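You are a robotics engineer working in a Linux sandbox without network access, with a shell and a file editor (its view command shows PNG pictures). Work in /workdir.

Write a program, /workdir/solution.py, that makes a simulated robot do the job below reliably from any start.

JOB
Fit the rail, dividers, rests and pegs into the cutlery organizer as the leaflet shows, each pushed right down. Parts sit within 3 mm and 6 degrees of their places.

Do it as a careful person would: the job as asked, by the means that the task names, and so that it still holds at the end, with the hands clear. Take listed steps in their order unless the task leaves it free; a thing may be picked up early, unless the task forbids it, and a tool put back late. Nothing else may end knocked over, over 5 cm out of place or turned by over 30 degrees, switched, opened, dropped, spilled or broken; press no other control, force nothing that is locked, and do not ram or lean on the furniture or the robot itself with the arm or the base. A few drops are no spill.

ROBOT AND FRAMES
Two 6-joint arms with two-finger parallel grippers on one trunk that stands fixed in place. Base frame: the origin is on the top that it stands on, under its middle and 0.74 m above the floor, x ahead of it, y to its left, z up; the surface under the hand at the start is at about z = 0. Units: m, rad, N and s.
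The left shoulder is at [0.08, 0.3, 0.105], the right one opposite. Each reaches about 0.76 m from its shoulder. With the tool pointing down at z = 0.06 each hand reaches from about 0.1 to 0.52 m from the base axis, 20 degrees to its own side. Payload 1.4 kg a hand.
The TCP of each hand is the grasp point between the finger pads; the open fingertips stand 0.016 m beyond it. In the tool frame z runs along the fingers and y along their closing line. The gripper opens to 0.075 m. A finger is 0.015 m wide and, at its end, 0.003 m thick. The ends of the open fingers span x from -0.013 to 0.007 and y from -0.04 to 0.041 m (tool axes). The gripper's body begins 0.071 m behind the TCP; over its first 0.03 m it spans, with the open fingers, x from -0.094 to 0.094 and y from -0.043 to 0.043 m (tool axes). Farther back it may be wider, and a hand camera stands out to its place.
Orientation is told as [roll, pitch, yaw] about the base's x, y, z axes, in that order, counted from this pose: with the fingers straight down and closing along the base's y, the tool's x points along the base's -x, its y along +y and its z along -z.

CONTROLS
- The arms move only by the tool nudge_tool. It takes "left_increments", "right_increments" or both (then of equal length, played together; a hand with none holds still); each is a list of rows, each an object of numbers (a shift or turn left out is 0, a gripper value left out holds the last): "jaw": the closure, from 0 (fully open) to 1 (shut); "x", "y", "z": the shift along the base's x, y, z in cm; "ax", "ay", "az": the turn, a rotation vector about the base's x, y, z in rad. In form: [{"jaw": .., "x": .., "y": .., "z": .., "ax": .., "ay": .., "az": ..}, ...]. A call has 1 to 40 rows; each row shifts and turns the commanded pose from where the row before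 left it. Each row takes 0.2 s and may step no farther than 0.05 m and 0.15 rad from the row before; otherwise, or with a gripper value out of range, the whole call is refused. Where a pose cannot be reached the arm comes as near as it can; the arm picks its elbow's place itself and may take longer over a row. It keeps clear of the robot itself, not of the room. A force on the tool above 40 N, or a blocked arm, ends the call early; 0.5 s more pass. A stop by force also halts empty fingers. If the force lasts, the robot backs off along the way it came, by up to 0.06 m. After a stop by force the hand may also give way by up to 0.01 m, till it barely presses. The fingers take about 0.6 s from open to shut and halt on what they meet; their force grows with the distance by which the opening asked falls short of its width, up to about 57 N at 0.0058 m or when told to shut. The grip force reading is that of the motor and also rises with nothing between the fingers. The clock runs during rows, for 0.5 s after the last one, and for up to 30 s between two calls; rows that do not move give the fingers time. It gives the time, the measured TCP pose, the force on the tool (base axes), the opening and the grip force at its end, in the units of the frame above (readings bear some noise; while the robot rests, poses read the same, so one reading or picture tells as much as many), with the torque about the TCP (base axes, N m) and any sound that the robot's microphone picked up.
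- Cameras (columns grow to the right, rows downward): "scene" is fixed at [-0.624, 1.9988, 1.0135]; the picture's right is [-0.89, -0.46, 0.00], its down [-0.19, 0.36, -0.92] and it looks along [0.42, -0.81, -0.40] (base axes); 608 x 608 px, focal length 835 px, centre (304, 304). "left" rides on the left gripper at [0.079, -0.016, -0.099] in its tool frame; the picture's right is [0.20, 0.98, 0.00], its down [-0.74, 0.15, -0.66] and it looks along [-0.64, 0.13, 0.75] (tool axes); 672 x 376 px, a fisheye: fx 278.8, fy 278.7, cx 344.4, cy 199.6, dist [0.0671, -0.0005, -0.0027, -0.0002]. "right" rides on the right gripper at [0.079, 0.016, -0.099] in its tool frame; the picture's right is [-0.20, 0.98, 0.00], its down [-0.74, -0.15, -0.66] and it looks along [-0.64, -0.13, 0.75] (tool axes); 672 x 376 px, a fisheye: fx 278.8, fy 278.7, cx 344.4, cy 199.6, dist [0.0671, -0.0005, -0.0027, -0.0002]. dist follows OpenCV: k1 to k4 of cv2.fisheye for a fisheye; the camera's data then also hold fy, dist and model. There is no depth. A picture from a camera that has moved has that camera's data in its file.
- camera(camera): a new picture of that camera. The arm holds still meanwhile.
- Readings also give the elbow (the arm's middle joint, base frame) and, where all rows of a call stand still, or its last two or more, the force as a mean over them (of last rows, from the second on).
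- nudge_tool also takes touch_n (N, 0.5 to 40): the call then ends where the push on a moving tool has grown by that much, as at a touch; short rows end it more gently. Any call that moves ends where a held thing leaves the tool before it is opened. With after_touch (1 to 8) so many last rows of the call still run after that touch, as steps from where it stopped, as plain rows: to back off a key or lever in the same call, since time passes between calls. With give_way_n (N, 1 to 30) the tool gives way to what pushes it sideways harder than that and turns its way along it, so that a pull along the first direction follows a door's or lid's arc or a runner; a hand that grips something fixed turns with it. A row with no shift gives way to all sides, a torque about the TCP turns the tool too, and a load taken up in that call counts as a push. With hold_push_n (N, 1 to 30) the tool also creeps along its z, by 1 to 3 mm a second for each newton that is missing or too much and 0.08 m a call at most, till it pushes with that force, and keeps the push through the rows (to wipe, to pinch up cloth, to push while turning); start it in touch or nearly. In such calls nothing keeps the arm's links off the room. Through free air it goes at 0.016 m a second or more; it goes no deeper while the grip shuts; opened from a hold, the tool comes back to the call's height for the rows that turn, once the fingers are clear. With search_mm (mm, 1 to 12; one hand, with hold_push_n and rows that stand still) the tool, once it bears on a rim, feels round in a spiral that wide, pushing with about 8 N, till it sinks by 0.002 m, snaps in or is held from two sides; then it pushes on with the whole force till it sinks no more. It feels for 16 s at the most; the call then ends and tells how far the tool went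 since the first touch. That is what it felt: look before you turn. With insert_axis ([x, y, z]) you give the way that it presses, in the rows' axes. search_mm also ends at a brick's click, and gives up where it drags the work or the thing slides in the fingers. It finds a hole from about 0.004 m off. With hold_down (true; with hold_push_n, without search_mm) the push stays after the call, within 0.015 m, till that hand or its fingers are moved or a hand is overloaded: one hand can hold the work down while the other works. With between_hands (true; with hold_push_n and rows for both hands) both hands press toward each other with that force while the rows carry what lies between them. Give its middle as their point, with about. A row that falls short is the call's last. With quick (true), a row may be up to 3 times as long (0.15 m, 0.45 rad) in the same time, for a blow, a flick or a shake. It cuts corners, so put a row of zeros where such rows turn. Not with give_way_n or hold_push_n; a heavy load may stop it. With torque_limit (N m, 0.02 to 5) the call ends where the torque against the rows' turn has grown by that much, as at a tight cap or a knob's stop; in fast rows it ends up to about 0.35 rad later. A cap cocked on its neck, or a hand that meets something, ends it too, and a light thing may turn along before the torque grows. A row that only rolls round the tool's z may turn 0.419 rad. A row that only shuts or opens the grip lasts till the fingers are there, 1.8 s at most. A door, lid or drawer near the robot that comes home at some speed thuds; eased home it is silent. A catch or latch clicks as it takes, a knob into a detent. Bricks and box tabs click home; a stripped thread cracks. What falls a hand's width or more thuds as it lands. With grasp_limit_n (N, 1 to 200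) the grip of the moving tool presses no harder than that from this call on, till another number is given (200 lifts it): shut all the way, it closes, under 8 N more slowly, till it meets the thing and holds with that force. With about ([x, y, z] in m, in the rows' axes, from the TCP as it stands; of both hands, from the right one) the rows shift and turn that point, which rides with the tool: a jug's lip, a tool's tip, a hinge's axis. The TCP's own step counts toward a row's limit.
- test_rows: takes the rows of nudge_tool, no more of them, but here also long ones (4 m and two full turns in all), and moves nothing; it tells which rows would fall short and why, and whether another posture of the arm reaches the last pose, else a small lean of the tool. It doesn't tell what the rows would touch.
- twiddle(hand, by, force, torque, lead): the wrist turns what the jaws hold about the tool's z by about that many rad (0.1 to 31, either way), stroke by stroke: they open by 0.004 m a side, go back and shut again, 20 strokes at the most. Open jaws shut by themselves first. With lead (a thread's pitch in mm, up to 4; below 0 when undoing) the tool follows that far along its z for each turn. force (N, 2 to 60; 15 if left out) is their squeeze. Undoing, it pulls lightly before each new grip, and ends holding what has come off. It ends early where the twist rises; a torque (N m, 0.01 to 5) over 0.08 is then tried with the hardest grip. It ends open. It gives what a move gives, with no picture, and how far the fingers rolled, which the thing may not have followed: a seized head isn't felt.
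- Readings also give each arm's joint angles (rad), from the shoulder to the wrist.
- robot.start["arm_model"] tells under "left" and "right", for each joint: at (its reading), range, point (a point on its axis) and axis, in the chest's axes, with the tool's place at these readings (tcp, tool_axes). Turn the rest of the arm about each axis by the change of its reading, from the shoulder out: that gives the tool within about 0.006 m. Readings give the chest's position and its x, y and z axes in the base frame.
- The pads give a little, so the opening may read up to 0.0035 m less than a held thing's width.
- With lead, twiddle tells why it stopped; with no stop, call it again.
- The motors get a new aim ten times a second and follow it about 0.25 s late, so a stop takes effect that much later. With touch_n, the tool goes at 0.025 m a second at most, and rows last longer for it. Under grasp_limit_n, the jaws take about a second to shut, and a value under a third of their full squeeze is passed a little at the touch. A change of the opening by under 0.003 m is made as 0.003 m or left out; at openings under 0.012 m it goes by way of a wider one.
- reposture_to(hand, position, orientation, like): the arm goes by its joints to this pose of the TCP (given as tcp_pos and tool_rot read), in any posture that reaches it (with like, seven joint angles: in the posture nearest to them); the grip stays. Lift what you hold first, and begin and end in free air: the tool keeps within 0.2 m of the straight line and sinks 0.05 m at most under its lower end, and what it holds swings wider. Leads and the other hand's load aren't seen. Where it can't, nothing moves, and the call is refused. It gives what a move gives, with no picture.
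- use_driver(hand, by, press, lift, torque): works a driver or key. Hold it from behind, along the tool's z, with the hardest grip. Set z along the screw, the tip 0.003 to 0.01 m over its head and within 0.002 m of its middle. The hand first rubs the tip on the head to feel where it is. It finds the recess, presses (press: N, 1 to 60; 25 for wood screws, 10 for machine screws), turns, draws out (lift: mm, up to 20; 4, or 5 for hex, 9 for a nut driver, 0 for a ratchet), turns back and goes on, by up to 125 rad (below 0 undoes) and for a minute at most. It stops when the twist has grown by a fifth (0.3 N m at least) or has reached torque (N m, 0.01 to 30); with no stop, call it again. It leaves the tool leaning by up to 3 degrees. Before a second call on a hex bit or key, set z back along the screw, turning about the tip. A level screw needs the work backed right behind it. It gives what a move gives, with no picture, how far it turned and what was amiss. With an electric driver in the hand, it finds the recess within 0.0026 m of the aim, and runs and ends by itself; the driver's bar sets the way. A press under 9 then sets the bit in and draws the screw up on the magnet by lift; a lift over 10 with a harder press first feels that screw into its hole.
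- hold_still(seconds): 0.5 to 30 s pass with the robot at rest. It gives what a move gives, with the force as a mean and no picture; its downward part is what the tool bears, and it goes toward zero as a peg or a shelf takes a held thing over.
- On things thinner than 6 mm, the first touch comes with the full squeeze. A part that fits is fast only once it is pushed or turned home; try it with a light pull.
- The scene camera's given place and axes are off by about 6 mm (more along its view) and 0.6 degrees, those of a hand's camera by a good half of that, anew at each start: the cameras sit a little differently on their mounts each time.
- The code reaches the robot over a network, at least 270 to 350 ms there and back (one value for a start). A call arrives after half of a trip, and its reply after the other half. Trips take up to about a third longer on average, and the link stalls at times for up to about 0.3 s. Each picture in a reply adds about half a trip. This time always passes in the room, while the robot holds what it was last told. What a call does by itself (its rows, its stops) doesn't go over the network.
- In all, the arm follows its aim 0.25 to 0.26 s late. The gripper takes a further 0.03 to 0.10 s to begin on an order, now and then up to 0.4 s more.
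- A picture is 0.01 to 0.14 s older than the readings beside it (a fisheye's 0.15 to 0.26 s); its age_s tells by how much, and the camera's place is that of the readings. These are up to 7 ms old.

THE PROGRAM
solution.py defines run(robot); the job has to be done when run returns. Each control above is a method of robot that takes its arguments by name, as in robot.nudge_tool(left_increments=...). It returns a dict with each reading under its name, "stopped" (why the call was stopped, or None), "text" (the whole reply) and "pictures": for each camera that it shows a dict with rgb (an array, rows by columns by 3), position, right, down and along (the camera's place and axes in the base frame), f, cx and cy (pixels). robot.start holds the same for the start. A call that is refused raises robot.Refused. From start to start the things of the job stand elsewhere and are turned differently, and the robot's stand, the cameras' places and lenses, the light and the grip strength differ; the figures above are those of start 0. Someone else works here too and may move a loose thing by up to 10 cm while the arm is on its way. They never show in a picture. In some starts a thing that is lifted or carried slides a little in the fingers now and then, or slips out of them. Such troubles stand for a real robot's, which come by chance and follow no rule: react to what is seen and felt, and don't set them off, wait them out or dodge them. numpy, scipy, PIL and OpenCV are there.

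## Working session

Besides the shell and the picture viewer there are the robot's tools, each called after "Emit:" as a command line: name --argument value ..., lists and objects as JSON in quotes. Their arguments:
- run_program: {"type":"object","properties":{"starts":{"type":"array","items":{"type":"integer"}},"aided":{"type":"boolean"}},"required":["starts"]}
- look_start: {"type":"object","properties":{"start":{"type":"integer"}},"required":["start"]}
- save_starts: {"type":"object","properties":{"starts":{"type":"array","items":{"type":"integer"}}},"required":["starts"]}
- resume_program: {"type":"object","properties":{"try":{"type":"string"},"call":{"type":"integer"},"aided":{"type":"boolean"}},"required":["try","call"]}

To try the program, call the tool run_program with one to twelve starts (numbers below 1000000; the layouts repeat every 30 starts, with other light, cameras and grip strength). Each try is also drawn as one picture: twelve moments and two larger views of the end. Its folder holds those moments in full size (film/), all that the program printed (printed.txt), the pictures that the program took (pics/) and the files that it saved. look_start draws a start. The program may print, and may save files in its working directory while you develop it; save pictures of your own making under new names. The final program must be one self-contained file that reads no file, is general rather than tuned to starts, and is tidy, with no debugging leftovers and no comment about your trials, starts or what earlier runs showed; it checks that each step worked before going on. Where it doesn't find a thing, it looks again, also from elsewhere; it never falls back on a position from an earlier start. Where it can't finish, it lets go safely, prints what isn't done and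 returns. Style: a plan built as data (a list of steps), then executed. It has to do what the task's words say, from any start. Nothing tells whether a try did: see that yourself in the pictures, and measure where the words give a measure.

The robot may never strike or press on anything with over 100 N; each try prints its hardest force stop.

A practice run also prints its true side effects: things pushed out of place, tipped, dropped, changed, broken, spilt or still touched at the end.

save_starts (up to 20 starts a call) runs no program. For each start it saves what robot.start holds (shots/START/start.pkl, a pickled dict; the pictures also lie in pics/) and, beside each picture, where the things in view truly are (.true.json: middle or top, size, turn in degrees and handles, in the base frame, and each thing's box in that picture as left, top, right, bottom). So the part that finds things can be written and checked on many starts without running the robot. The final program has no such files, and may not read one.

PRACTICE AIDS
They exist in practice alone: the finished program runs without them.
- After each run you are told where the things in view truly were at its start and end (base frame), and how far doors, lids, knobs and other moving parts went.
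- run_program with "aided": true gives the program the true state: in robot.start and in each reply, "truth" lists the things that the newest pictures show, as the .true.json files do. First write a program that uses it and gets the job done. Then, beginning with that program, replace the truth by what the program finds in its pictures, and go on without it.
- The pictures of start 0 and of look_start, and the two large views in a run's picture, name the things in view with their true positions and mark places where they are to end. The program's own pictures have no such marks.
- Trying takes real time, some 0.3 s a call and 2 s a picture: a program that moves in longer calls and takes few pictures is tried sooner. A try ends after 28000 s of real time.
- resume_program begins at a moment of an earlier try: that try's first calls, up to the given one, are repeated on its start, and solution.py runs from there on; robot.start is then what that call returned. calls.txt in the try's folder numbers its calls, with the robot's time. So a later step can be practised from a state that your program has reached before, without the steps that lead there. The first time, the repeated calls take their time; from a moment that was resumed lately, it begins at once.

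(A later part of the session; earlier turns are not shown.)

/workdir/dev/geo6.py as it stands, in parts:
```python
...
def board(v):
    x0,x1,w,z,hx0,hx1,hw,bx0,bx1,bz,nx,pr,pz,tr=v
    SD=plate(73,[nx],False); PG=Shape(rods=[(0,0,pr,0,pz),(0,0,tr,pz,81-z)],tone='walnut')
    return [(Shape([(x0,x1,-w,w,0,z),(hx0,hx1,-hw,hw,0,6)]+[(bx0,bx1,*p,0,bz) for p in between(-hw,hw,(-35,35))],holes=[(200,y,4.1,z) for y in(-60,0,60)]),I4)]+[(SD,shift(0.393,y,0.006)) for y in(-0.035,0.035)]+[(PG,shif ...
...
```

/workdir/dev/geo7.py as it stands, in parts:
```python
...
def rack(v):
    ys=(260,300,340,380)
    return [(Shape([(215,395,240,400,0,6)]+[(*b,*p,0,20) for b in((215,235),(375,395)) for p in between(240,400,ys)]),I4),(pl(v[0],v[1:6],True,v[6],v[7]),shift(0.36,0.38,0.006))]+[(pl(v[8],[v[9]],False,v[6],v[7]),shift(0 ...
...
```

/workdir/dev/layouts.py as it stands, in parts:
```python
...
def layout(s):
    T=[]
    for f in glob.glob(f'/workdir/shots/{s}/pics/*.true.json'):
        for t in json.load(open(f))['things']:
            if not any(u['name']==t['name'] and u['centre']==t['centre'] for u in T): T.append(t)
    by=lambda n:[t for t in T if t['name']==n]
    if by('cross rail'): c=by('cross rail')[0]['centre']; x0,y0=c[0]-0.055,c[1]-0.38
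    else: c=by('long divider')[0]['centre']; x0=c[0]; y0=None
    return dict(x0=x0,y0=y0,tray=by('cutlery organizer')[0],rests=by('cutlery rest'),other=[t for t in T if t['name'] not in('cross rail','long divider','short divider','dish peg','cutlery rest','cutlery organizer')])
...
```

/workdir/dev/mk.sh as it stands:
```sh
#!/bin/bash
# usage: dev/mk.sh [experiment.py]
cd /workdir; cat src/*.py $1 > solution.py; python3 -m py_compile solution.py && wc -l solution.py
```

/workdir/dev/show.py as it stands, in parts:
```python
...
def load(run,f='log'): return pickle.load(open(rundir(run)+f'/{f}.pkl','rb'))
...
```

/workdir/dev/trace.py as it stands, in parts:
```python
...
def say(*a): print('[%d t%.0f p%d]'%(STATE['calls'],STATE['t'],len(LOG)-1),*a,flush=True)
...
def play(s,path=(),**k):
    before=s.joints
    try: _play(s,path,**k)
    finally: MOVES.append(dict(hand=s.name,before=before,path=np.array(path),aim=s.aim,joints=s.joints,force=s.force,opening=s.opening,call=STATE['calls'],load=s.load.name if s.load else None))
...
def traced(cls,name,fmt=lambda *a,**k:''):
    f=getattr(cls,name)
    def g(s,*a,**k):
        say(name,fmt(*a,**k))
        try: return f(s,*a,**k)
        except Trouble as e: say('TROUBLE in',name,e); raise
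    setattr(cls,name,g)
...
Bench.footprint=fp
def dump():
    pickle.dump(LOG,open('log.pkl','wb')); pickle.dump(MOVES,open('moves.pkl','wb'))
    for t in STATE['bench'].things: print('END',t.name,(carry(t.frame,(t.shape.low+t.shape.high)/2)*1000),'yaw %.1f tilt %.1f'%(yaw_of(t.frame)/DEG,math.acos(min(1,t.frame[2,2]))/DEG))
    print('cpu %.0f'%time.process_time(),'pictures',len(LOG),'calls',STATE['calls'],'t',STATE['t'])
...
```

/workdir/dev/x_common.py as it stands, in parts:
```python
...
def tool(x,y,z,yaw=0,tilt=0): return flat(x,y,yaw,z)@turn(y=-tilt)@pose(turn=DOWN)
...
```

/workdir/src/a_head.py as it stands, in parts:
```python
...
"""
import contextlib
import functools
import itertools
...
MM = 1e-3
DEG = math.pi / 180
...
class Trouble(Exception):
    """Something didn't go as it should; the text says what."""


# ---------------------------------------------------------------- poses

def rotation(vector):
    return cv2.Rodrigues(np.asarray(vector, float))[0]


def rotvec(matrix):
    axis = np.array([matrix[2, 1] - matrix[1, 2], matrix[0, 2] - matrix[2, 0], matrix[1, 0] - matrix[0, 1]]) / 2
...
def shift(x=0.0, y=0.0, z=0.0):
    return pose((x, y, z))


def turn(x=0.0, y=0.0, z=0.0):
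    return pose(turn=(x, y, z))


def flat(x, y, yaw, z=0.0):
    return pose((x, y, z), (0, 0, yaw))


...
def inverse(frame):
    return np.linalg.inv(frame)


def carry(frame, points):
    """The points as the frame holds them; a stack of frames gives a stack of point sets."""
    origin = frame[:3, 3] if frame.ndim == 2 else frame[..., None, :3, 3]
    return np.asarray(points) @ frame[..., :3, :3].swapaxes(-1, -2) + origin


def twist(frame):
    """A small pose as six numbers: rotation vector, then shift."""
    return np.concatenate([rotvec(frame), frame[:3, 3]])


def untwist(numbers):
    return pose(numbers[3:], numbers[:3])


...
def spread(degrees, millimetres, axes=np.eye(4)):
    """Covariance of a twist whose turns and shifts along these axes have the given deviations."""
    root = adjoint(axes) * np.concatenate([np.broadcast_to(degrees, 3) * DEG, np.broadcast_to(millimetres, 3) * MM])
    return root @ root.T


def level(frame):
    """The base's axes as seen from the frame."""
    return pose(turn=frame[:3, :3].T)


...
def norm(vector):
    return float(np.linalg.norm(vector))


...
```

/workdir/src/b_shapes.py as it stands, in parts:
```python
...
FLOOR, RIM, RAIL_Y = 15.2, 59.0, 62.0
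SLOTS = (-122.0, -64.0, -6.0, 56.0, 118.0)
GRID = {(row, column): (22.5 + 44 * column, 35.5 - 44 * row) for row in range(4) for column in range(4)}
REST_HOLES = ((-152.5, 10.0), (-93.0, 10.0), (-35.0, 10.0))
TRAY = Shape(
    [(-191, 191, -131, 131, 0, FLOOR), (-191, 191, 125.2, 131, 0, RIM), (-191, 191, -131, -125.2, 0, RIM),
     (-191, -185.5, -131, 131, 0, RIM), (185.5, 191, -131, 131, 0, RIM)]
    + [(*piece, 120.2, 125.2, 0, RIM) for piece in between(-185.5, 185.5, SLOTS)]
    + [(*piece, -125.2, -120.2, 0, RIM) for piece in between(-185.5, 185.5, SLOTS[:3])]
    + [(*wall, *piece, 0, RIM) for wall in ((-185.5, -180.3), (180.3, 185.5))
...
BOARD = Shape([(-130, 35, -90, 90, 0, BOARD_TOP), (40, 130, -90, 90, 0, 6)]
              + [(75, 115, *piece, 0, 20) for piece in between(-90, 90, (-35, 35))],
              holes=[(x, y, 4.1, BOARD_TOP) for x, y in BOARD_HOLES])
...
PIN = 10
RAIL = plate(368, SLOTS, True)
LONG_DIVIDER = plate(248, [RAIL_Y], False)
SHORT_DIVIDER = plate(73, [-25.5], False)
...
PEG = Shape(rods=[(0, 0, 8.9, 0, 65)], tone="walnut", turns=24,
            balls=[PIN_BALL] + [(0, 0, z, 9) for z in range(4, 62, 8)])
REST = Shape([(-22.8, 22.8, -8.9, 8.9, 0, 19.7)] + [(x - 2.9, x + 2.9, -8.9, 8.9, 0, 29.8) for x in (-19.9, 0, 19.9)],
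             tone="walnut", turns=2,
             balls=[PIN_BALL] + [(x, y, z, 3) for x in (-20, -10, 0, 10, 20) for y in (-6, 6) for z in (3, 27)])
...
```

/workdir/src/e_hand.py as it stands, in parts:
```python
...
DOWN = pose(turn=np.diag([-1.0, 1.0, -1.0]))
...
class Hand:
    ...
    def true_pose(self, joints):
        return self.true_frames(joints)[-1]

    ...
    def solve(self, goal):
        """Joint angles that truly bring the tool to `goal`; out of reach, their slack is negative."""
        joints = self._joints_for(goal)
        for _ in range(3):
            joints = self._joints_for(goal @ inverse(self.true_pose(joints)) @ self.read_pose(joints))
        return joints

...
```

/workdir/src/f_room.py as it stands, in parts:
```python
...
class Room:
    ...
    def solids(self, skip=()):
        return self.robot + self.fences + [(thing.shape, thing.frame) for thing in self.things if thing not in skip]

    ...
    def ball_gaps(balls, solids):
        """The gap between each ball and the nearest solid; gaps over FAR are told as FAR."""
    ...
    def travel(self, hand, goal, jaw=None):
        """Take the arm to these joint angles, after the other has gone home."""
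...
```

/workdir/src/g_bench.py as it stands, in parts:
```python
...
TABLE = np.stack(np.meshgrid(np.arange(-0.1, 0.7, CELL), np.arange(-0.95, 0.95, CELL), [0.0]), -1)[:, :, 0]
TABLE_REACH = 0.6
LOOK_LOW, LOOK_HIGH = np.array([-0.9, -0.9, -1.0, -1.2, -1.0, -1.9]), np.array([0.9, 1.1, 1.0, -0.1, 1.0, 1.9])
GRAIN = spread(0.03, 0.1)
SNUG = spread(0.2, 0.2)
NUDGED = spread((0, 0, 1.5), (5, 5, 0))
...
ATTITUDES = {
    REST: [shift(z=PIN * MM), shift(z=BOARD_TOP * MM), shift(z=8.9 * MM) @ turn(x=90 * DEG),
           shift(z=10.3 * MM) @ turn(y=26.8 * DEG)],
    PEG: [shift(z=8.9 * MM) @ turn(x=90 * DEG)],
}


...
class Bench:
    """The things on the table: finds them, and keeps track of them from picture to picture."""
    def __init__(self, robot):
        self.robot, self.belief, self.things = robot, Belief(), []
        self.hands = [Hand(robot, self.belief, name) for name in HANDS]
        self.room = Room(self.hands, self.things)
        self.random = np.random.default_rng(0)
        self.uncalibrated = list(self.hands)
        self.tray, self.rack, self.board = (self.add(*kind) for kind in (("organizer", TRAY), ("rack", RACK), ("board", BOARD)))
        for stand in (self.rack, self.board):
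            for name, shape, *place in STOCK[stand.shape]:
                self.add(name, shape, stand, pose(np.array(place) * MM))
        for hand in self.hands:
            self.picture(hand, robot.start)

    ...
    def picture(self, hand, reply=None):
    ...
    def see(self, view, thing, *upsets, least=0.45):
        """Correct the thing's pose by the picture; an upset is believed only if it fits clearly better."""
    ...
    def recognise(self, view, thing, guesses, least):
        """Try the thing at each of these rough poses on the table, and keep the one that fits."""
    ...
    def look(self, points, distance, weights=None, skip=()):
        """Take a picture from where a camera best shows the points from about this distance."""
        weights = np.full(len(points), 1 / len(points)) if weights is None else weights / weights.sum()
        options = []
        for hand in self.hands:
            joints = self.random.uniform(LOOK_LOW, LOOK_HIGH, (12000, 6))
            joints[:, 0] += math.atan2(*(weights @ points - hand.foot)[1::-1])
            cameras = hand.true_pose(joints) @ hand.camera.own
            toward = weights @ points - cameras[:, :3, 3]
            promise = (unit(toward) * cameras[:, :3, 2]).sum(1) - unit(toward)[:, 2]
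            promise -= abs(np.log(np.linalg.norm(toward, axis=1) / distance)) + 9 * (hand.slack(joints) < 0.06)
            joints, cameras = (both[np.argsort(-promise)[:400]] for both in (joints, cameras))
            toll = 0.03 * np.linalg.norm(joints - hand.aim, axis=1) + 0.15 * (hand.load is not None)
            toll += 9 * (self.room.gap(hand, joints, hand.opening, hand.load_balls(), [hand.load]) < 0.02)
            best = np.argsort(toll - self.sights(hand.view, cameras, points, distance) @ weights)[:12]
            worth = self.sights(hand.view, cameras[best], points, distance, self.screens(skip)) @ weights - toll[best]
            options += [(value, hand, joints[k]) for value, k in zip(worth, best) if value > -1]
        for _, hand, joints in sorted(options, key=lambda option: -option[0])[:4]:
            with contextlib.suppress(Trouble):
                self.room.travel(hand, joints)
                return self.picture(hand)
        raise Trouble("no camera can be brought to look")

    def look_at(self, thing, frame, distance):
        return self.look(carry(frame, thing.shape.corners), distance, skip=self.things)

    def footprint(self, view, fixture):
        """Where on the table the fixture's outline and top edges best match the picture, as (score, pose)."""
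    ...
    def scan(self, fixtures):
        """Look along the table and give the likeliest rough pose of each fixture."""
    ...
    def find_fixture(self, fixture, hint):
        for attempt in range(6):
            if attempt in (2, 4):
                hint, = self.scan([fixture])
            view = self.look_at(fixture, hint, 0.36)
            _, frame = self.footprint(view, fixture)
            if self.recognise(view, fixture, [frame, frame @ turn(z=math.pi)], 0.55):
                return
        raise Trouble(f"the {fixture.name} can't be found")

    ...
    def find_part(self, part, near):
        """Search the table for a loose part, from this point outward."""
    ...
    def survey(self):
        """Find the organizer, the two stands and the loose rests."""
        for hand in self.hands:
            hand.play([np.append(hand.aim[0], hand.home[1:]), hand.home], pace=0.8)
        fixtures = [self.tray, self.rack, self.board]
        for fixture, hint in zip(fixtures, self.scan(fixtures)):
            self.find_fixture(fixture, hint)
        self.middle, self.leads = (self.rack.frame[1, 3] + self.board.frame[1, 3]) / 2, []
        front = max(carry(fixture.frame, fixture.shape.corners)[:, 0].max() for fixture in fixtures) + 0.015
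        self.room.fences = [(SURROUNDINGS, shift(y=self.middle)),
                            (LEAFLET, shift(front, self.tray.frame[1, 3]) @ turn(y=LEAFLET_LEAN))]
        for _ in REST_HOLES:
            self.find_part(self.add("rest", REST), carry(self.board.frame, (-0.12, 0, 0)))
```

```bash
cd /workdir && python3 - <<'E'
p='src/g_bench.py'; s=open(p).read()
s=s.replace('''            if attempt in (2, 4):
                hint, = self.scan([fixture])
            view = self.look_at(fixture, hint, 0.36)
            _, frame = self.footprint(view, fixture)
            if self.recognise(view, fixture, [frame, frame @ turn(z=math.pi)], 0.55):
''','''            if attempt in (2, 4):
                hint, = self.scan([fixture])
            view = self.look_at(fixture, hint, 0.36)
            _, hint = self.footprint(view, fixture)
            if self.recognise(view, fixture, [hint, hint @ turn(z=math.pi)], 0.55):
''')
s=s.replace('''                self.room.travel(hand, joints)
                return self.picture(hand)
''','''                self.room.travel(hand, joints, None if hand.load or hand in self.uncalibrated else NARROW)
                return self.picture(hand)
''')
s=s.replace("TABLE_REACH = 0.6\n","TABLE_REACH = 0.6\nNARROW = 14 * MM\n")
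s=s.replace('''        self.middle, self.leads = (self.rack.frame[1, 3] + self.board.frame[1, 3]) / 2, []
''','''        self.middle = (self.rack.frame[1, 3] + self.board.frame[1, 3]) / 2
''')
s=s.replace('''        self.uncalibrated = list(self.hands)
''','''        self.uncalibrated, self.leads, self.middle = list(self.hands), [], 0.0
''')
open(p,'w').write(s)
E
cat > src/h_plan.py <<'E'


# ---------------------------------------------------------------- grips and places

PLAY = 7 * MM
CLEAR = 40 * MM
LEG_COST = 6.0

Grip = collections.namedtuple("Grip", "tool width cost")
Leg = collections.namedtuple("Leg", "cost part hand grip places to_go")


def tool_at(x, z, yaw, tilt):
    """A tool pose in a part's frame: the TCP at x, z (mm), the wrist tilted toward the camera's side."""
    return flat(x * MM, 0, yaw, z * MM) @ turn(y=-tilt) @ DOWN


def tilt_cost(tilt):
    return ((tilt - 0.2) / 0.4) ** 2


def plate_grips(length, notches, best):
    """Grips on a plate's faces; `best` is how far toward the camera the favourite lies from the middle."""
    reach = length / 2 - 22
    return [Grip(tool_at(x, 35, yaw, tilt), 6 * MM, ((x * math.cos(yaw) + best) / 70) ** 2 + tilt_cost(tilt))
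            for x in np.linspace(-reach, reach, 1 + 2 * max(2, round(reach / 14)))
            if all(abs(x - notch) > 16 for notch in notches)
            for yaw in (0, math.pi) for tilt in (-0.3, -0.1, 0.05, 0.2, 0.35, 0.5, 0.62)]


def end_grip(z, tilt):
    """A grip on a rest's two ends, from above or from its side; one halfway between stands a lying rest up."""
    return Grip(shift(0, -10 * MM * np.clip(tilt / 0.7, -1, 1)) @ tool_at(0, z, math.pi / 2, tilt), 45.6 * MM, 2)


TILTS = np.arange(-27, 28) * 0.075
GRIPS = {
    RAIL: plate_grips(368, SLOTS, 0),
    LONG_DIVIDER: plate_grips(248, (), 30),
    SHORT_DIVIDER: plate_grips(73, (), 0),
    PEG: [Grip(tool_at(0, 52, 0, tilt), 17.8 * MM, min(tilt_cost(tilt), 4)) for tilt in TILTS],
    REST: [Grip(tool_at(x, 22, 0, tilt), 17.8 * MM, tilt_cost(tilt) + (x / 12) ** 2)
           for x in (-12, -6, 0, 6, 12) for tilt in np.arange(-4, 8) * 0.1]
    + [end_grip(z, tilt) for z in (12, 18, 24) for tilt in TILTS],
}


class Place:
    """A pose for a part, in a fixture or on the table.

    `gates` are the heights above it at which the part must pass a narrow spot on its way down,
    `rise` the height at which it is free, and `toll` what speaks against stopping here.
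    """

    def __init__(self, fixture, local, gates=(), toll=0.0):
        self.fixture, self.local, self.gates, self.toll = fixture, local, gates, toll
        self.rise = CLEAR if fixture is None or fixture.shape is not TRAY else (RIM - FLOOR + 6) * MM + PIN * MM * (len(gates) == 1)

    @property
    def frame(self):
        return self.local if self.fixture is None else self.fixture.frame @ self.local


class Planner:
    """Chooses the hand and the grip for a part, and stopovers where no single grip will do."""

    def __init__(self, bench):
        self.bench, self.room = bench, bench.room
        self.failures = collections.Counter()

    def efforts(self, hand, part, places, grips):
        """How hard each grip is at each place and each of the part's turns; infinite where it can't be done."""
        tools = np.array([place.frame for place in places])[:, None, None] @ part.shape.turns @ np.array([[grip.tool] for grip in grips])
        widths, rises = np.array([grip.width for grip in grips]), np.array([place.rise for place in places])
        result = np.full(tools.shape[:3], np.inf)
        index = np.argwhere((tools[..., 2, 2] < -0.4) & (abs(tools[..., 2, 1]) < 0.2))
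        for chunk in np.array_split(index, 1 + len(index) // 300):
            low = tools[tuple(chunk.T)]
            joints = hand.solve(np.array([low, low + np.multiply.outer(rises[chunk[:, 0]], shift(z=1) - shift())]))
            slack = hand.slack(joints).min(0)
            good = slack > 0.025
            if good.any():
                gap = self.room.gap(hand, joints[0, good], widths[chunk[good, 1]] + 2 * PLAY, skip=[part])
                cost = (0.1 / slack[good]) ** 2 + (3 * MM / np.maximum(gap, 1e-6)) ** 2 + (low[good, 2, 1] / 0.1) ** 2
                result[tuple(chunk[good].T)] = np.where(gap > 0.8 * MM, cost, np.inf)
        return result

    def table(self, part, places, wanted):
        """Efforts at the best turn, by place, hand and grip; grips that aren't wanted are left infinite."""
        grips = GRIPS[part.shape]
        result = np.full((len(places), *wanted.shape), np.inf)
        for k, hand in enumerate(self.room.hands):
            if wanted[k].any() and places:
                result[:, k, wanted[k]] = self.efforts(hand, part, places, list(itertools.compress(grips, wanted[k]))).min(2)
        return result + [grip.cost / 2 for grip in grips]

    def stopovers(self, part):
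        """Free holes for a part with a pin; free spots on the table for one that can stay as it lies or stands."""
        places, shape = [], part.shape
        if shape.tone == "walnut":
            yaws = np.arange(0, 180, 22.5 if shape is REST else 180) * DEG
            places += [Place(self.bench.board, flat(x, y, yaw, z), [PIN * MM]) for x, y, _, z in BOARD.holes for yaw in yaws]
        if shape.tone == "wood" or part.frame[2, 2] < 0.5:
            attitude = min(ATTITUDES[shape], key=lambda attitude: norm(attitude[2, :3] - part.frame[2, :3]))
            spots = itertools.product((0.11, 0.16, 0.23, 0.3, 0.37), np.arange(-0.56, 0.57, 0.07), np.arange(0, 360, 45) * DEG)
            places += [Place(None, flat(x, self.bench.middle + y, yaw) @ attitude) for x, y, yaw in spots]
        free = []
        for place in places:
            balls = np.hstack([carry(place.frame, shape.balls[:, :3]), shape.balls[:, 3:]])
            gap = self.room.ball_gaps(balls, self.room.solids([part, place.fixture])).min()
            if gap > (8 if place.fixture else 18) * MM and (abs(balls[:, 1] - self.bench.middle) < TABLE_REACH).all():
                place.toll = 2 * norm(place.frame[:2, 3] - part.frame[:2, 3]) + (place.fixture is None)
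                free.append(place)
        return free

    def first_leg(self, part, seat, stages):
        """The first leg of the cheapest way to the seat with up to so many legs; its cost is infinite if there is none."""
        grips, here = GRIPS[part.shape], Place(part.parent, part.own, seat.gates)
        wanted = np.ones((len(self.room.hands), len(grips)), bool)
        ends = self.table(part, [seat, here], wanted)
        ends[1] += [[3 * self.failures[part, hand, k] for k in range(len(grips))] for hand in self.room.hands]
        others = self.stopovers(part) if stages > 1 else []
        places, efforts = [seat, here] + others, ends
        if others:
            efforts = np.concatenate([ends, self.table(part, others, wanted if stages > 2 else np.isfinite(ends).any(0))])
        tolls = np.array([place.toll for place in places])
        to_go = np.where(np.arange(len(places)) == 0, 0, np.inf)
        for _ in range(stages):
            costs = efforts + (efforts + to_go[:, None, None]).min(0) + LEG_COST
            to_go = np.minimum(to_go, costs.min((1, 2)) + tolls)
        side, number = np.unravel_index(costs[1].argmin(), costs[1].shape)
        hand, grip = self.room.hands[side], grips[number]
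        self.failures[part, hand, number] += 0
        best_turn = part.shape.turns[self.efforts(hand, part, [here], [grip]).argmin()]
        return Leg(to_go[1], part, hand, grip._replace(tool=best_turn @ grip.tool, cost=number), places, to_go)

    def plan(self, parts, seat):
        """The first leg for whichever of these parts is easiest to bring to the seat."""
        for stages in (1, 2, 3):
            best = min((self.first_leg(part, seat, stages) for part in parts), key=lambda leg: leg.cost)
            if best.cost < (stages + 1) * LEG_COST + 3 * stages - 1:
                break
        if not np.isfinite(best.cost):
            raise Trouble(f"no grip brings a {parts[0].name} to its place")
        return best

    def destination(self, leg):
        """Where to take the part as it now lies in the hand."""
        grip = leg.grip._replace(tool=inverse(leg.part.own))
        costs = self.efforts(leg.hand, leg.part, leg.places, [grip])[:, 0] + leg.to_go[:, None]
        number, best_turn = np.unravel_index(costs.argmin(), costs.shape)
        if not np.isfinite(costs.min()):
            raise Trouble(f"the {leg.part.name} can't be set down as it is held")
        place = leg.places[number]
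        return Place(place.fixture, place.local @ leg.part.shape.turns[best_turn], place.gates)
E
cat > src/i_job.py <<'E'


# ---------------------------------------------------------------- the job

Step = collections.namedtuple("Step", "name shape x y yaw gates")
PLATE_GATES, PIN_GATES = (44 * MM, 22 * MM), (PIN * MM,)

# The leaflet's steps: what goes where in the organizer (mm, degrees).
PLAN = ([Step("cross rail", RAIL, 0, RAIL_Y, 0, PLATE_GATES[:1] + (0,))]
        + [Step(f"long divider {k}", LONG_DIVIDER, x, 0, 90, PLATE_GATES) for k, x in enumerate(SLOTS[:3], 1)]
        + [Step(f"short divider {k}", SHORT_DIVIDER, x, RAIL_Y + 25.5, 90, PLATE_GATES) for k, x in enumerate(SLOTS[3:], 1)]
        + [Step(f"rest {k}", REST, x, y, 0, PIN_GATES) for k, (x, y) in enumerate(REST_HOLES, 1)]
        + [Step(f"peg {k}", PEG, *GRID[hole], 0, PIN_GATES)
           for k, hole in enumerate(((0, 1), (0, 2), (1, 0), (1, 3), (2, 0), (2, 3)), 1)])


def misfit(part, frame):
    """The offsets of the part's two lowest ends from where they'd be at this pose, along the base's axes."""
    reach = part.shape.high[0] * (len(part.shape.turns) < 3)
    ends = [(-reach, 0, 0), (reach, 0, 0)]
    return carry(part.frame, ends) - carry(frame, ends)


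class Job:
    """Carries out the plan, part by part."""

    def __init__(self, robot):
        self.bench = Bench(robot)
        self.room, self.planner = self.bench.room, Planner(self.bench)
        self.fitted = {}

    # Small moves near the work.

    def line(self, hand, poses, pace, **options):
        """Move the tool through these true poses, making up for how far the arm lags behind its aim."""
        path = hand.solve(np.array(poses))
        if hand.slack(path).min() < 0:
            raise Trouble(f"the {hand.name} arm is at the end of its reach")
        hand.play(list(path + 0.85 * (hand.aim - hand.joints)), pace=pace, pause=2, **options)

    def glide(self, hand, goal, pace=0.4):
        """Move straight to a pose, sideways first if that is the short way."""
        start = hand.tool.frame
        heights = np.linspace(start[2, 3], goal[2, 3], 2 + int(abs(goal[2, 3] - start[2, 3]) / 0.016))[1:]
        self.line(hand, [shift(z=z - goal[2, 3]) @ goal for z in heights], pace)

    def rise(self, hand, height, pace=0.4):
        """Move the aim straight up, as far as the arm can of this height."""
        path = hand.solve(np.array([shift(z=z) for z in np.linspace(0, height, 5)[1:]]) @ hand.true_pose(hand.aim))
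        hand.play(list(itertools.takewhile(lambda joints: hand.slack(joints) > 0, path)), pace=pace, pause=1)

    def arrive(self, hand, goal, height, jaw=None):
        """Travel to this height above a tool pose, or a little higher if the arm can."""
        options = hand.solve(np.array([shift(z=height + extra * MM) for extra in (12, 8, 4, 0)]) @ goal)
        self.room.travel(hand, options[np.argmax((hand.slack(options) > 0.04) | (np.arange(4) == 3))], jaw)

    # Picking up.

    def pick(self, leg):
        part, hand, grip, bench = leg.part, leg.hand, leg.grip, self.bench
        fixture, here = part.parent, leg.places[1]
        self.arrive(hand, part.frame @ grip.tool, CLEAR, grip.width + 2 * PLAY)
        for _ in range(3):
            view = bench.picture(hand)
            if fixture and not bench.see(view, fixture, NUDGED):
                raise Lost(fixture)
            if not bench.see(view, part, spread((0, 0, 4), (4, 4, 0), level(part.frame)), least=0.3 if fixture else 0.45):
                raise Lost(part)
            goal = part.frame @ grip.tool
            if norm((goal - hand.tool.frame)[:2, 3]) < 6 * MM:
                break
            self.glide(hand, shift(z=CLEAR) @ goal)
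        self.glide(hand, goal)
        if norm((goal - hand.tool.frame)[:3, 3]) > 1.5 * MM:
            self.glide(hand, goal)
        hand.play(jaw=0)
        if not -4 * MM < hand.opening - grip.width < 2 * MM:
            hand.play(jaw=grip.width + 2 * PLAY)
            self.rise(hand, CLEAR)
            raise Lost(part)
        view = bench.picture(hand)
        if fixture:
            bench.see(view, fixture)
        offset = twist(inverse(hand.tool.frame) @ part.frame @ grip.tool) * (0, 1, 0, 1, 0, 1)
        doubt = spread((0.3, 0.5, 0.25), (0.7, 0.25, 0.7), grip.tool) * (1 if fixture else 4)
        part.put(hand.tool, untwist(offset) @ inverse(grip.tool), doubt)
        hand.load = part
        self.see_load(view)
        self.rise(hand, here.rise)
        self.check_load(hand)

    def check_load(self, hand):
        if hand.opening < 2 * MM:
            part, hand.load = hand.load, None
            part.put(None, part.frame, SNUG)
            raise Lost(part)

    def see_load(self, view):
        """Measure how the part lies in the fingers, between which it may have slid or swivelled."""
        part = view.hand.load
        pads = inverse(part.own)
        return self.bench.see(view, part, spread((0, 2, 0), (1.5, 0, 1.5), pads), spread((0, 8, 0), (5, 0, 5), pads), least=0.35)

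    # Setting down.

    def watch(self, hand, place):
        """Take a picture of the part over its place, and give its offsets from there."""
        view = self.bench.picture(hand)
        if place.fixture and not self.bench.see(view, place.fixture, NUDGED):
            raise Lost(place.fixture)
        self.see_load(view)
        return misfit(hand.load, place.frame)

    def tool_over(self, hand, place, height):
        return shift(z=height) @ place.frame @ inverse(hand.load.own)

    def aim(self, hand, place, height):
        """Bring the part to this height above its place, and line it up by sight."""
        for _ in range(5):
            offsets = self.watch(hand, place)
            aside = np.linalg.norm(offsets[:, :2], axis=1).max()
            if aside < 0.8 * MM and abs(offsets[:, 2] - height).max() < 2.5 * MM:
                break
            low = offsets[:, 2].min()
            self.glide(hand, self.tool_over(hand, place, max(height, low) if aside > 6 * MM else height), 0.3)

    def thread(self, hand, place, gate, shake):
        """Lower the part past a narrow spot, shaking it a little so that it finds its way in."""
        beats = np.arange(round(12 + 10 * shake))
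        swell = shake * MM * np.minimum(1, np.minimum(beats + 1, beats[::-1]) / 4)
        heights = gate + np.linspace(2, -3.5, len(beats)) * MM
        length = max(hand.load.shape.high[0], 0.1)
        poses = [shift(z=height) @ place.frame @ flat(size * math.sin(0.83 * k), size * math.sin(1.27 * k), 0.5 * size * math.sin(0.47 * k) / length)
                 for k, size, height in zip(beats, swell, heights)]
        poses += [shift(z=gate - 7 * MM) @ place.frame]
        self.line(hand, np.array([shift(z=gate + 3 * MM) @ place.frame] + poses) @ inverse(hand.load.own), 0.3)

    def insert(self, hand, place):
        """Thread the part through the place's gates and push it home; tells whether it got there."""
        part, gates = hand.load, [gate for gate in place.gates if gate]
        for attempt in range(4):
            self.aim(hand, place, gates[0] + 4 * MM if gates else 6 * MM)
            for gate in gates:
                self.thread(hand, place, gate, 1.0 + 0.8 * attempt)
                offsets = self.watch(hand, place) if part.shape.tone == "wood" else misfit(part, place.frame)
                if offsets[:, 2].max() > gate - 3.5 * MM:
                    break
            else:
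                self.glide(hand, self.tool_over(hand, place, -5 * MM if gates else -1.5 * MM), 0.2)
                if self.watch(hand, place)[:, 2].max() < 2.5 * MM:
                    return True
            self.rise(hand, (gates or [0])[0] + 6 * MM - misfit(part, place.frame)[:, 2].min(), 0.25)
            self.check_load(hand)
        return False

    def release(self, hand, place, width):
        part = hand.load
        if hand.true_pose(hand.aim)[2, 3] < hand.tool.frame[2, 3] - 2 * MM:
            self.rise(hand, hand.tool.frame[2, 3] - hand.true_pose(hand.aim)[2, 3] - 1 * MM)
        hand.play(jaw=width + 2 * PLAY)
        hand.load = None
        if place.fixture:
            part.put(place.fixture, place.local, spread(0.4, (0.7, 0.5, 0.3)))
        else:
            part.put(None, place.local, spread((0.2, 0.2, 1.5), (2, 2, 0.2), level(place.local)))
        self.rise(hand, CLEAR)

    def put(self, leg):
        hand, part = leg.hand, leg.part
        place = self.planner.destination(leg)
        self.arrive(hand, self.tool_over(hand, place, 0), place.rise)
        self.check_load(hand)
        if not self.insert(hand, place):
            raise Trouble(f"the {part.name} won't go in")
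        self.release(hand, place, leg.grip.width)
        view = self.bench.picture(hand)
        if place.fixture:
            self.bench.see(view, place.fixture, NUDGED)
        self.bench.see(view, part, spread((1, 2, 0.5), (1, 1, 4)), least=0.3)
        return place

    def fit(self, step):
        seat = Place(self.bench.tray, flat(step.x * MM, step.y * MM, step.yaw * DEG, FLOOR * MM), step.gates)
        parts = [thing for thing in self.bench.things if thing.shape is step.shape and thing not in self.fitted.values()]
        for _ in range(5):
            leg = self.planner.plan(parts, seat)
            parts = [leg.part]
            try:
                self.pick(leg)
                if self.put(leg).fixture is self.bench.tray:
                    self.fitted[step.name] = leg.part
                    return
            except Lost as lost:
                if lost.thing.shape is not REST:
                    raise
                self.bench.find_part(lost.thing, lost.thing.frame[:3, 3])
        raise Trouble("too many tries")

    def do(self, plan):
        self.bench.survey()
        for step in plan:
            self.fit(step)
        for hand in self.bench.hands:
            self.room.travel(hand, hand.home)


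def run(robot):
    Job(robot).do(PLAN)
E
python3 - <<'E'
p='/workdir/src/a_head.py'; s=open(p).read()
s=s.replace("import contextlib\n","import collections\nimport contextlib\n")
s=s.replace('''the text says what."""
''','''the text says what."""


class Lost(Trouble):
    """A thing isn't where it was thought to be."""

    def __init__(self, thing):
        super().__init__(f"the {thing.name} isn't where it was")
        self.thing = thing
''')
open(p,'w').write(s)
p='/workdir/src/g_bench.py'; s=open(p).read()
s=s.replace('''    PEG: [shift(z=8.9 * MM) @ turn(x=90 * DEG)],
''','''    PEG: [shift(z=8.9 * MM) @ turn(x=90 * DEG)],
    **dict.fromkeys((RAIL, LONG_DIVIDER, SHORT_DIVIDER), [shift()]),
''')
open(p,'w').write(s)
p='/workdir/dev/trace.py'; s=open(p).read()
s=s.replace('''def dump():''','''def off(h,place): return (misfit(h.load,place.frame)@place.frame[:3,:3]*1000).ravel()
traced(Job,'fit',lambda st:'=========== '+st.name)
traced(Job,'pick',lambda l:'%s %s cost %.1f at %s tool %s tilt %.2f'%(l.part.name,l.hand.name,l.cost,l.part.frame[:3,3]*1000,l.grip.tool[:3,3]*1000,math.acos(-l.grip.tool[2,2])))
traced(Job,'insert',lambda h,p:'%s %s'%(p.fixture.name if p.fixture else None,p.frame[:3,3]*1000))
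def after(cls,name,fmt):
    f=getattr(cls,name)
    def g(s,*a,**k):
        r=f(s,*a,**k); say(name,fmt(s,r,*a,**k)); return r
    setattr(cls,name,g)
after(Job,'watch',lambda s,r,h,p:'%s F%s w%.1f'%(off(h,p),h.force,h.opening*1000))
after(Job,'thread',lambda s,r,h,p,g,k:'gate %.0f shake %.1f read %s F%s'%(g*1000,k,off(h,p),h.force))
after(Job,'put',lambda s,r,l:'final %s'%(misfit(l.part,r.frame)@r.frame[:3,:3]*1000).ravel())
def dump():''')
open(p,'w').write(s)
E
dev/mk.sh dev/trace.py
```

```text
1623 solution.py
```

Emit:
run_program --starts '[9]' --aided true

```text
start 9: the program ran to its end; ended at 368 s after 165 calls; force stops 1, the hardest at 51 N; side effects: org short1 is still touched; picture: runs/011_start9/film.png
truly, at the start (base frame, m): cutlery organizer middle [0.279, 0.29, 0.03], turned -95.0 degrees; cross rail middle [0.36, 0.68, 0.028], turned 0.0 degrees; long divider middle [0.305, 0.64, 0.028], turned 0.0 degrees; long divider middle [0.305, 0.6, 0.028], turned 0.0 degrees; long divider middle [0.305, 0.56, 0.028], turned 0.0 degrees; short divider middle [0.393, 0.015, 0.028], turned 0.0 degrees; short divider middle [0.393, -0.055, 0.028], turned 0.0 degrees; dish peg middle [0.26, 0.035, 0.043], turned -90.0 degrees; dish peg middle [0.26, -0.02, 0.043], turned -90.0 degrees; dish peg middle [0.26, -0.075, 0.043], turned -90.0 degrees; dish peg middle [0.315, 0.035, 0.043], turned -90.0 degrees; dish peg middle [0.315, -0.02, 0.043], turned -90.0 degrees; dish peg middle [0.315, -0.075, 0.043], turned -90.0 degrees; cutlery rest middle [0.2, 0.04, 0.025], turned -90.0 degrees; cutlery rest middle [0.093, -0.027, 0.02], turned 159.0 degrees; cutlery rest middle [0.202, -0.169, 0.02], turned -28.0 degrees
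truly, at the end (base frame, m): cutlery organizer middle [0.279, 0.29, 0.03], turned -95.0 degrees; cross rail middle [0.34, 0.287, 0.037], turned -95.0 degrees; long divider middle [0.279, 0.297, 0.037], turned -4.0 degrees; long divider middle [0.284, 0.355, 0.037], turned -5.0 degrees; long divider middle [0.288, 0.412, 0.037], turned -4.0 degrees; short divider middle [0.361, 0.228, 0.037], turned -5.0 degrees; short divider middle [0.352, 0.168, 0.057], turned -4.0 degrees; dish peg middle [0.26, 0.035, 0.043], turned -90.0 degrees; dish peg middle [0.26, -0.02, 0.043], turned -90.0 degrees; dish peg middle [0.26, -0.075, 0.043], turned -90.0 degrees; dish peg middle [0.315, 0.035, 0.043], turned -90.0 degrees; dish peg middle [0.315, -0.02, 0.043], turned -90.0 degrees; dish peg middle [0.315, -0.075, 0.043], turned -90.0 degrees; cutlery rest middle [0.2, 0.04, 0.025], turned -90.0 degrees; cutlery rest middle [0.093, -0.027, 0.02], turned 159.0 degrees; cutlery rest middle [0.202, -0.169, 0.02], turned -28.0 degrees
solution.py", line 1595, in g
    try: return f(s,*a,**k)
                ~^^^^^^^^^^
  File "solution.py", line 1532, in fit
    if self.put(leg).fixture is self.bench.tray:
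       ~~~~~~~~^^^^^
  File "solution.py", line 1610, in g
    r=f(s,*a,**k); say(name,fmt(s,r,*a,**k)); return r
  File "solution.py", line 1515, in put
    if not self.insert(hand, place):
           ~~~~~~~~~~~^^^^^^^^^^^^^
  File "solution.py", line 1595, in g
    try: return f(s,*a,**k)
                ~^^^^^^^^^^
  File "solution.py", line 1491, in insert
    self.glide(hand, self.tool_over(hand, place, -5 * MM if gates else -1.5 * MM), 0.2)
    ~~~~~~~~~~^^^^^^^^^^^^^^^^^^^^^^^^^^^^^^^^^^^^^^^^^^^^^^^^^^^^^^^^^^^^^^^^^^^^^^^^^
  File "solution.py", line 1387, in glide
    self.line(hand, [shift(z=z - goal[2, 3]) @ goal for z in heights], pace)
    ~~~~~~~~~^^^^^^^^^^^^^^^^^^^^^^^^^^^^^^^^^^^^^^^^^^^^^^^^^^^^^^^^^^^^^^^
  File "solution.py", line 1381, in line
    hand.play(list(path + 0.85 * (hand.aim - hand.joints)), pace=pace, pause=2, **options)
    ~~~~~~~~~^^^^^^^^^^^^^^^^^^^^^^^^^^^^^^^^^^^^^^^^^^^^^^^^^^^^^^^^^^^^^^^^^^^^^^^^^^^^^
  File "solution.py", line 1588, in play
    try: _play(s,path,**k)
         ~~~~~^^^^^^^^^^^^
  File "solution.py", line 755, in play
    raise Trouble(f"the {self.name} arm was stopped: {reply['stopped'] or 'out of reach'}")
<run_path>.Trouble: the left arm was stopped: stopped in row 5 (left hand): the force on the tool passed its limit at 51 N (the readings are from after the stop); the commanded pose is now the measured one

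END organizer [276.6 289.8  29.6] yaw -95.4 tilt 0.2
END rack [307.5 619.7  10. ] yaw -0.7 tilt 0.1
END board [301.9 -24.1  10. ] yaw -0.6 tilt 0.1
END rail [338.1 283.5  37.1] yaw -95.5 tilt 0.2
END long divider [287.8 412.2  32.1] yaw -5.5 tilt 1.1
END long divider [282.4 354.6  31.5] yaw -5.5 tilt 1.1
END long divider [276.7 296.6  30.5] yaw -5.6 tilt 1.4
END short divider [354.2 163.5  52.8] yaw -5.3 tilt 1.0
END short divider [361.2 224.7  30.2] yaw -5.2 tilt 2.1
END peg [256.3 -78.6  48.5] yaw -0.6 tilt 0.1
END peg [256.8 -23.6  48.4] yaw -0.6 tilt 0.1
END peg [257.4  31.4  48.3] yaw -0.6 tilt 0.1
END peg [311.3 -79.2  48.5] yaw -0.6 tilt 0.1
END peg [311.8 -24.2  48.5] yaw -0.6 tilt 0.1
END peg [312.4  30.8  48.4] yaw -0.6 tilt 0.1
END rest [197.9  36.8  30.9] yaw 89.5 tilt 0.1
END rest [ 90.9 -29.8  24.9] yaw 157.7 tilt 0.0
END rest [ 195.5 -173.2   24.9] yaw 151.3 tilt 0.0
cpu 30 pictures 70 calls 165 t 368.0
```

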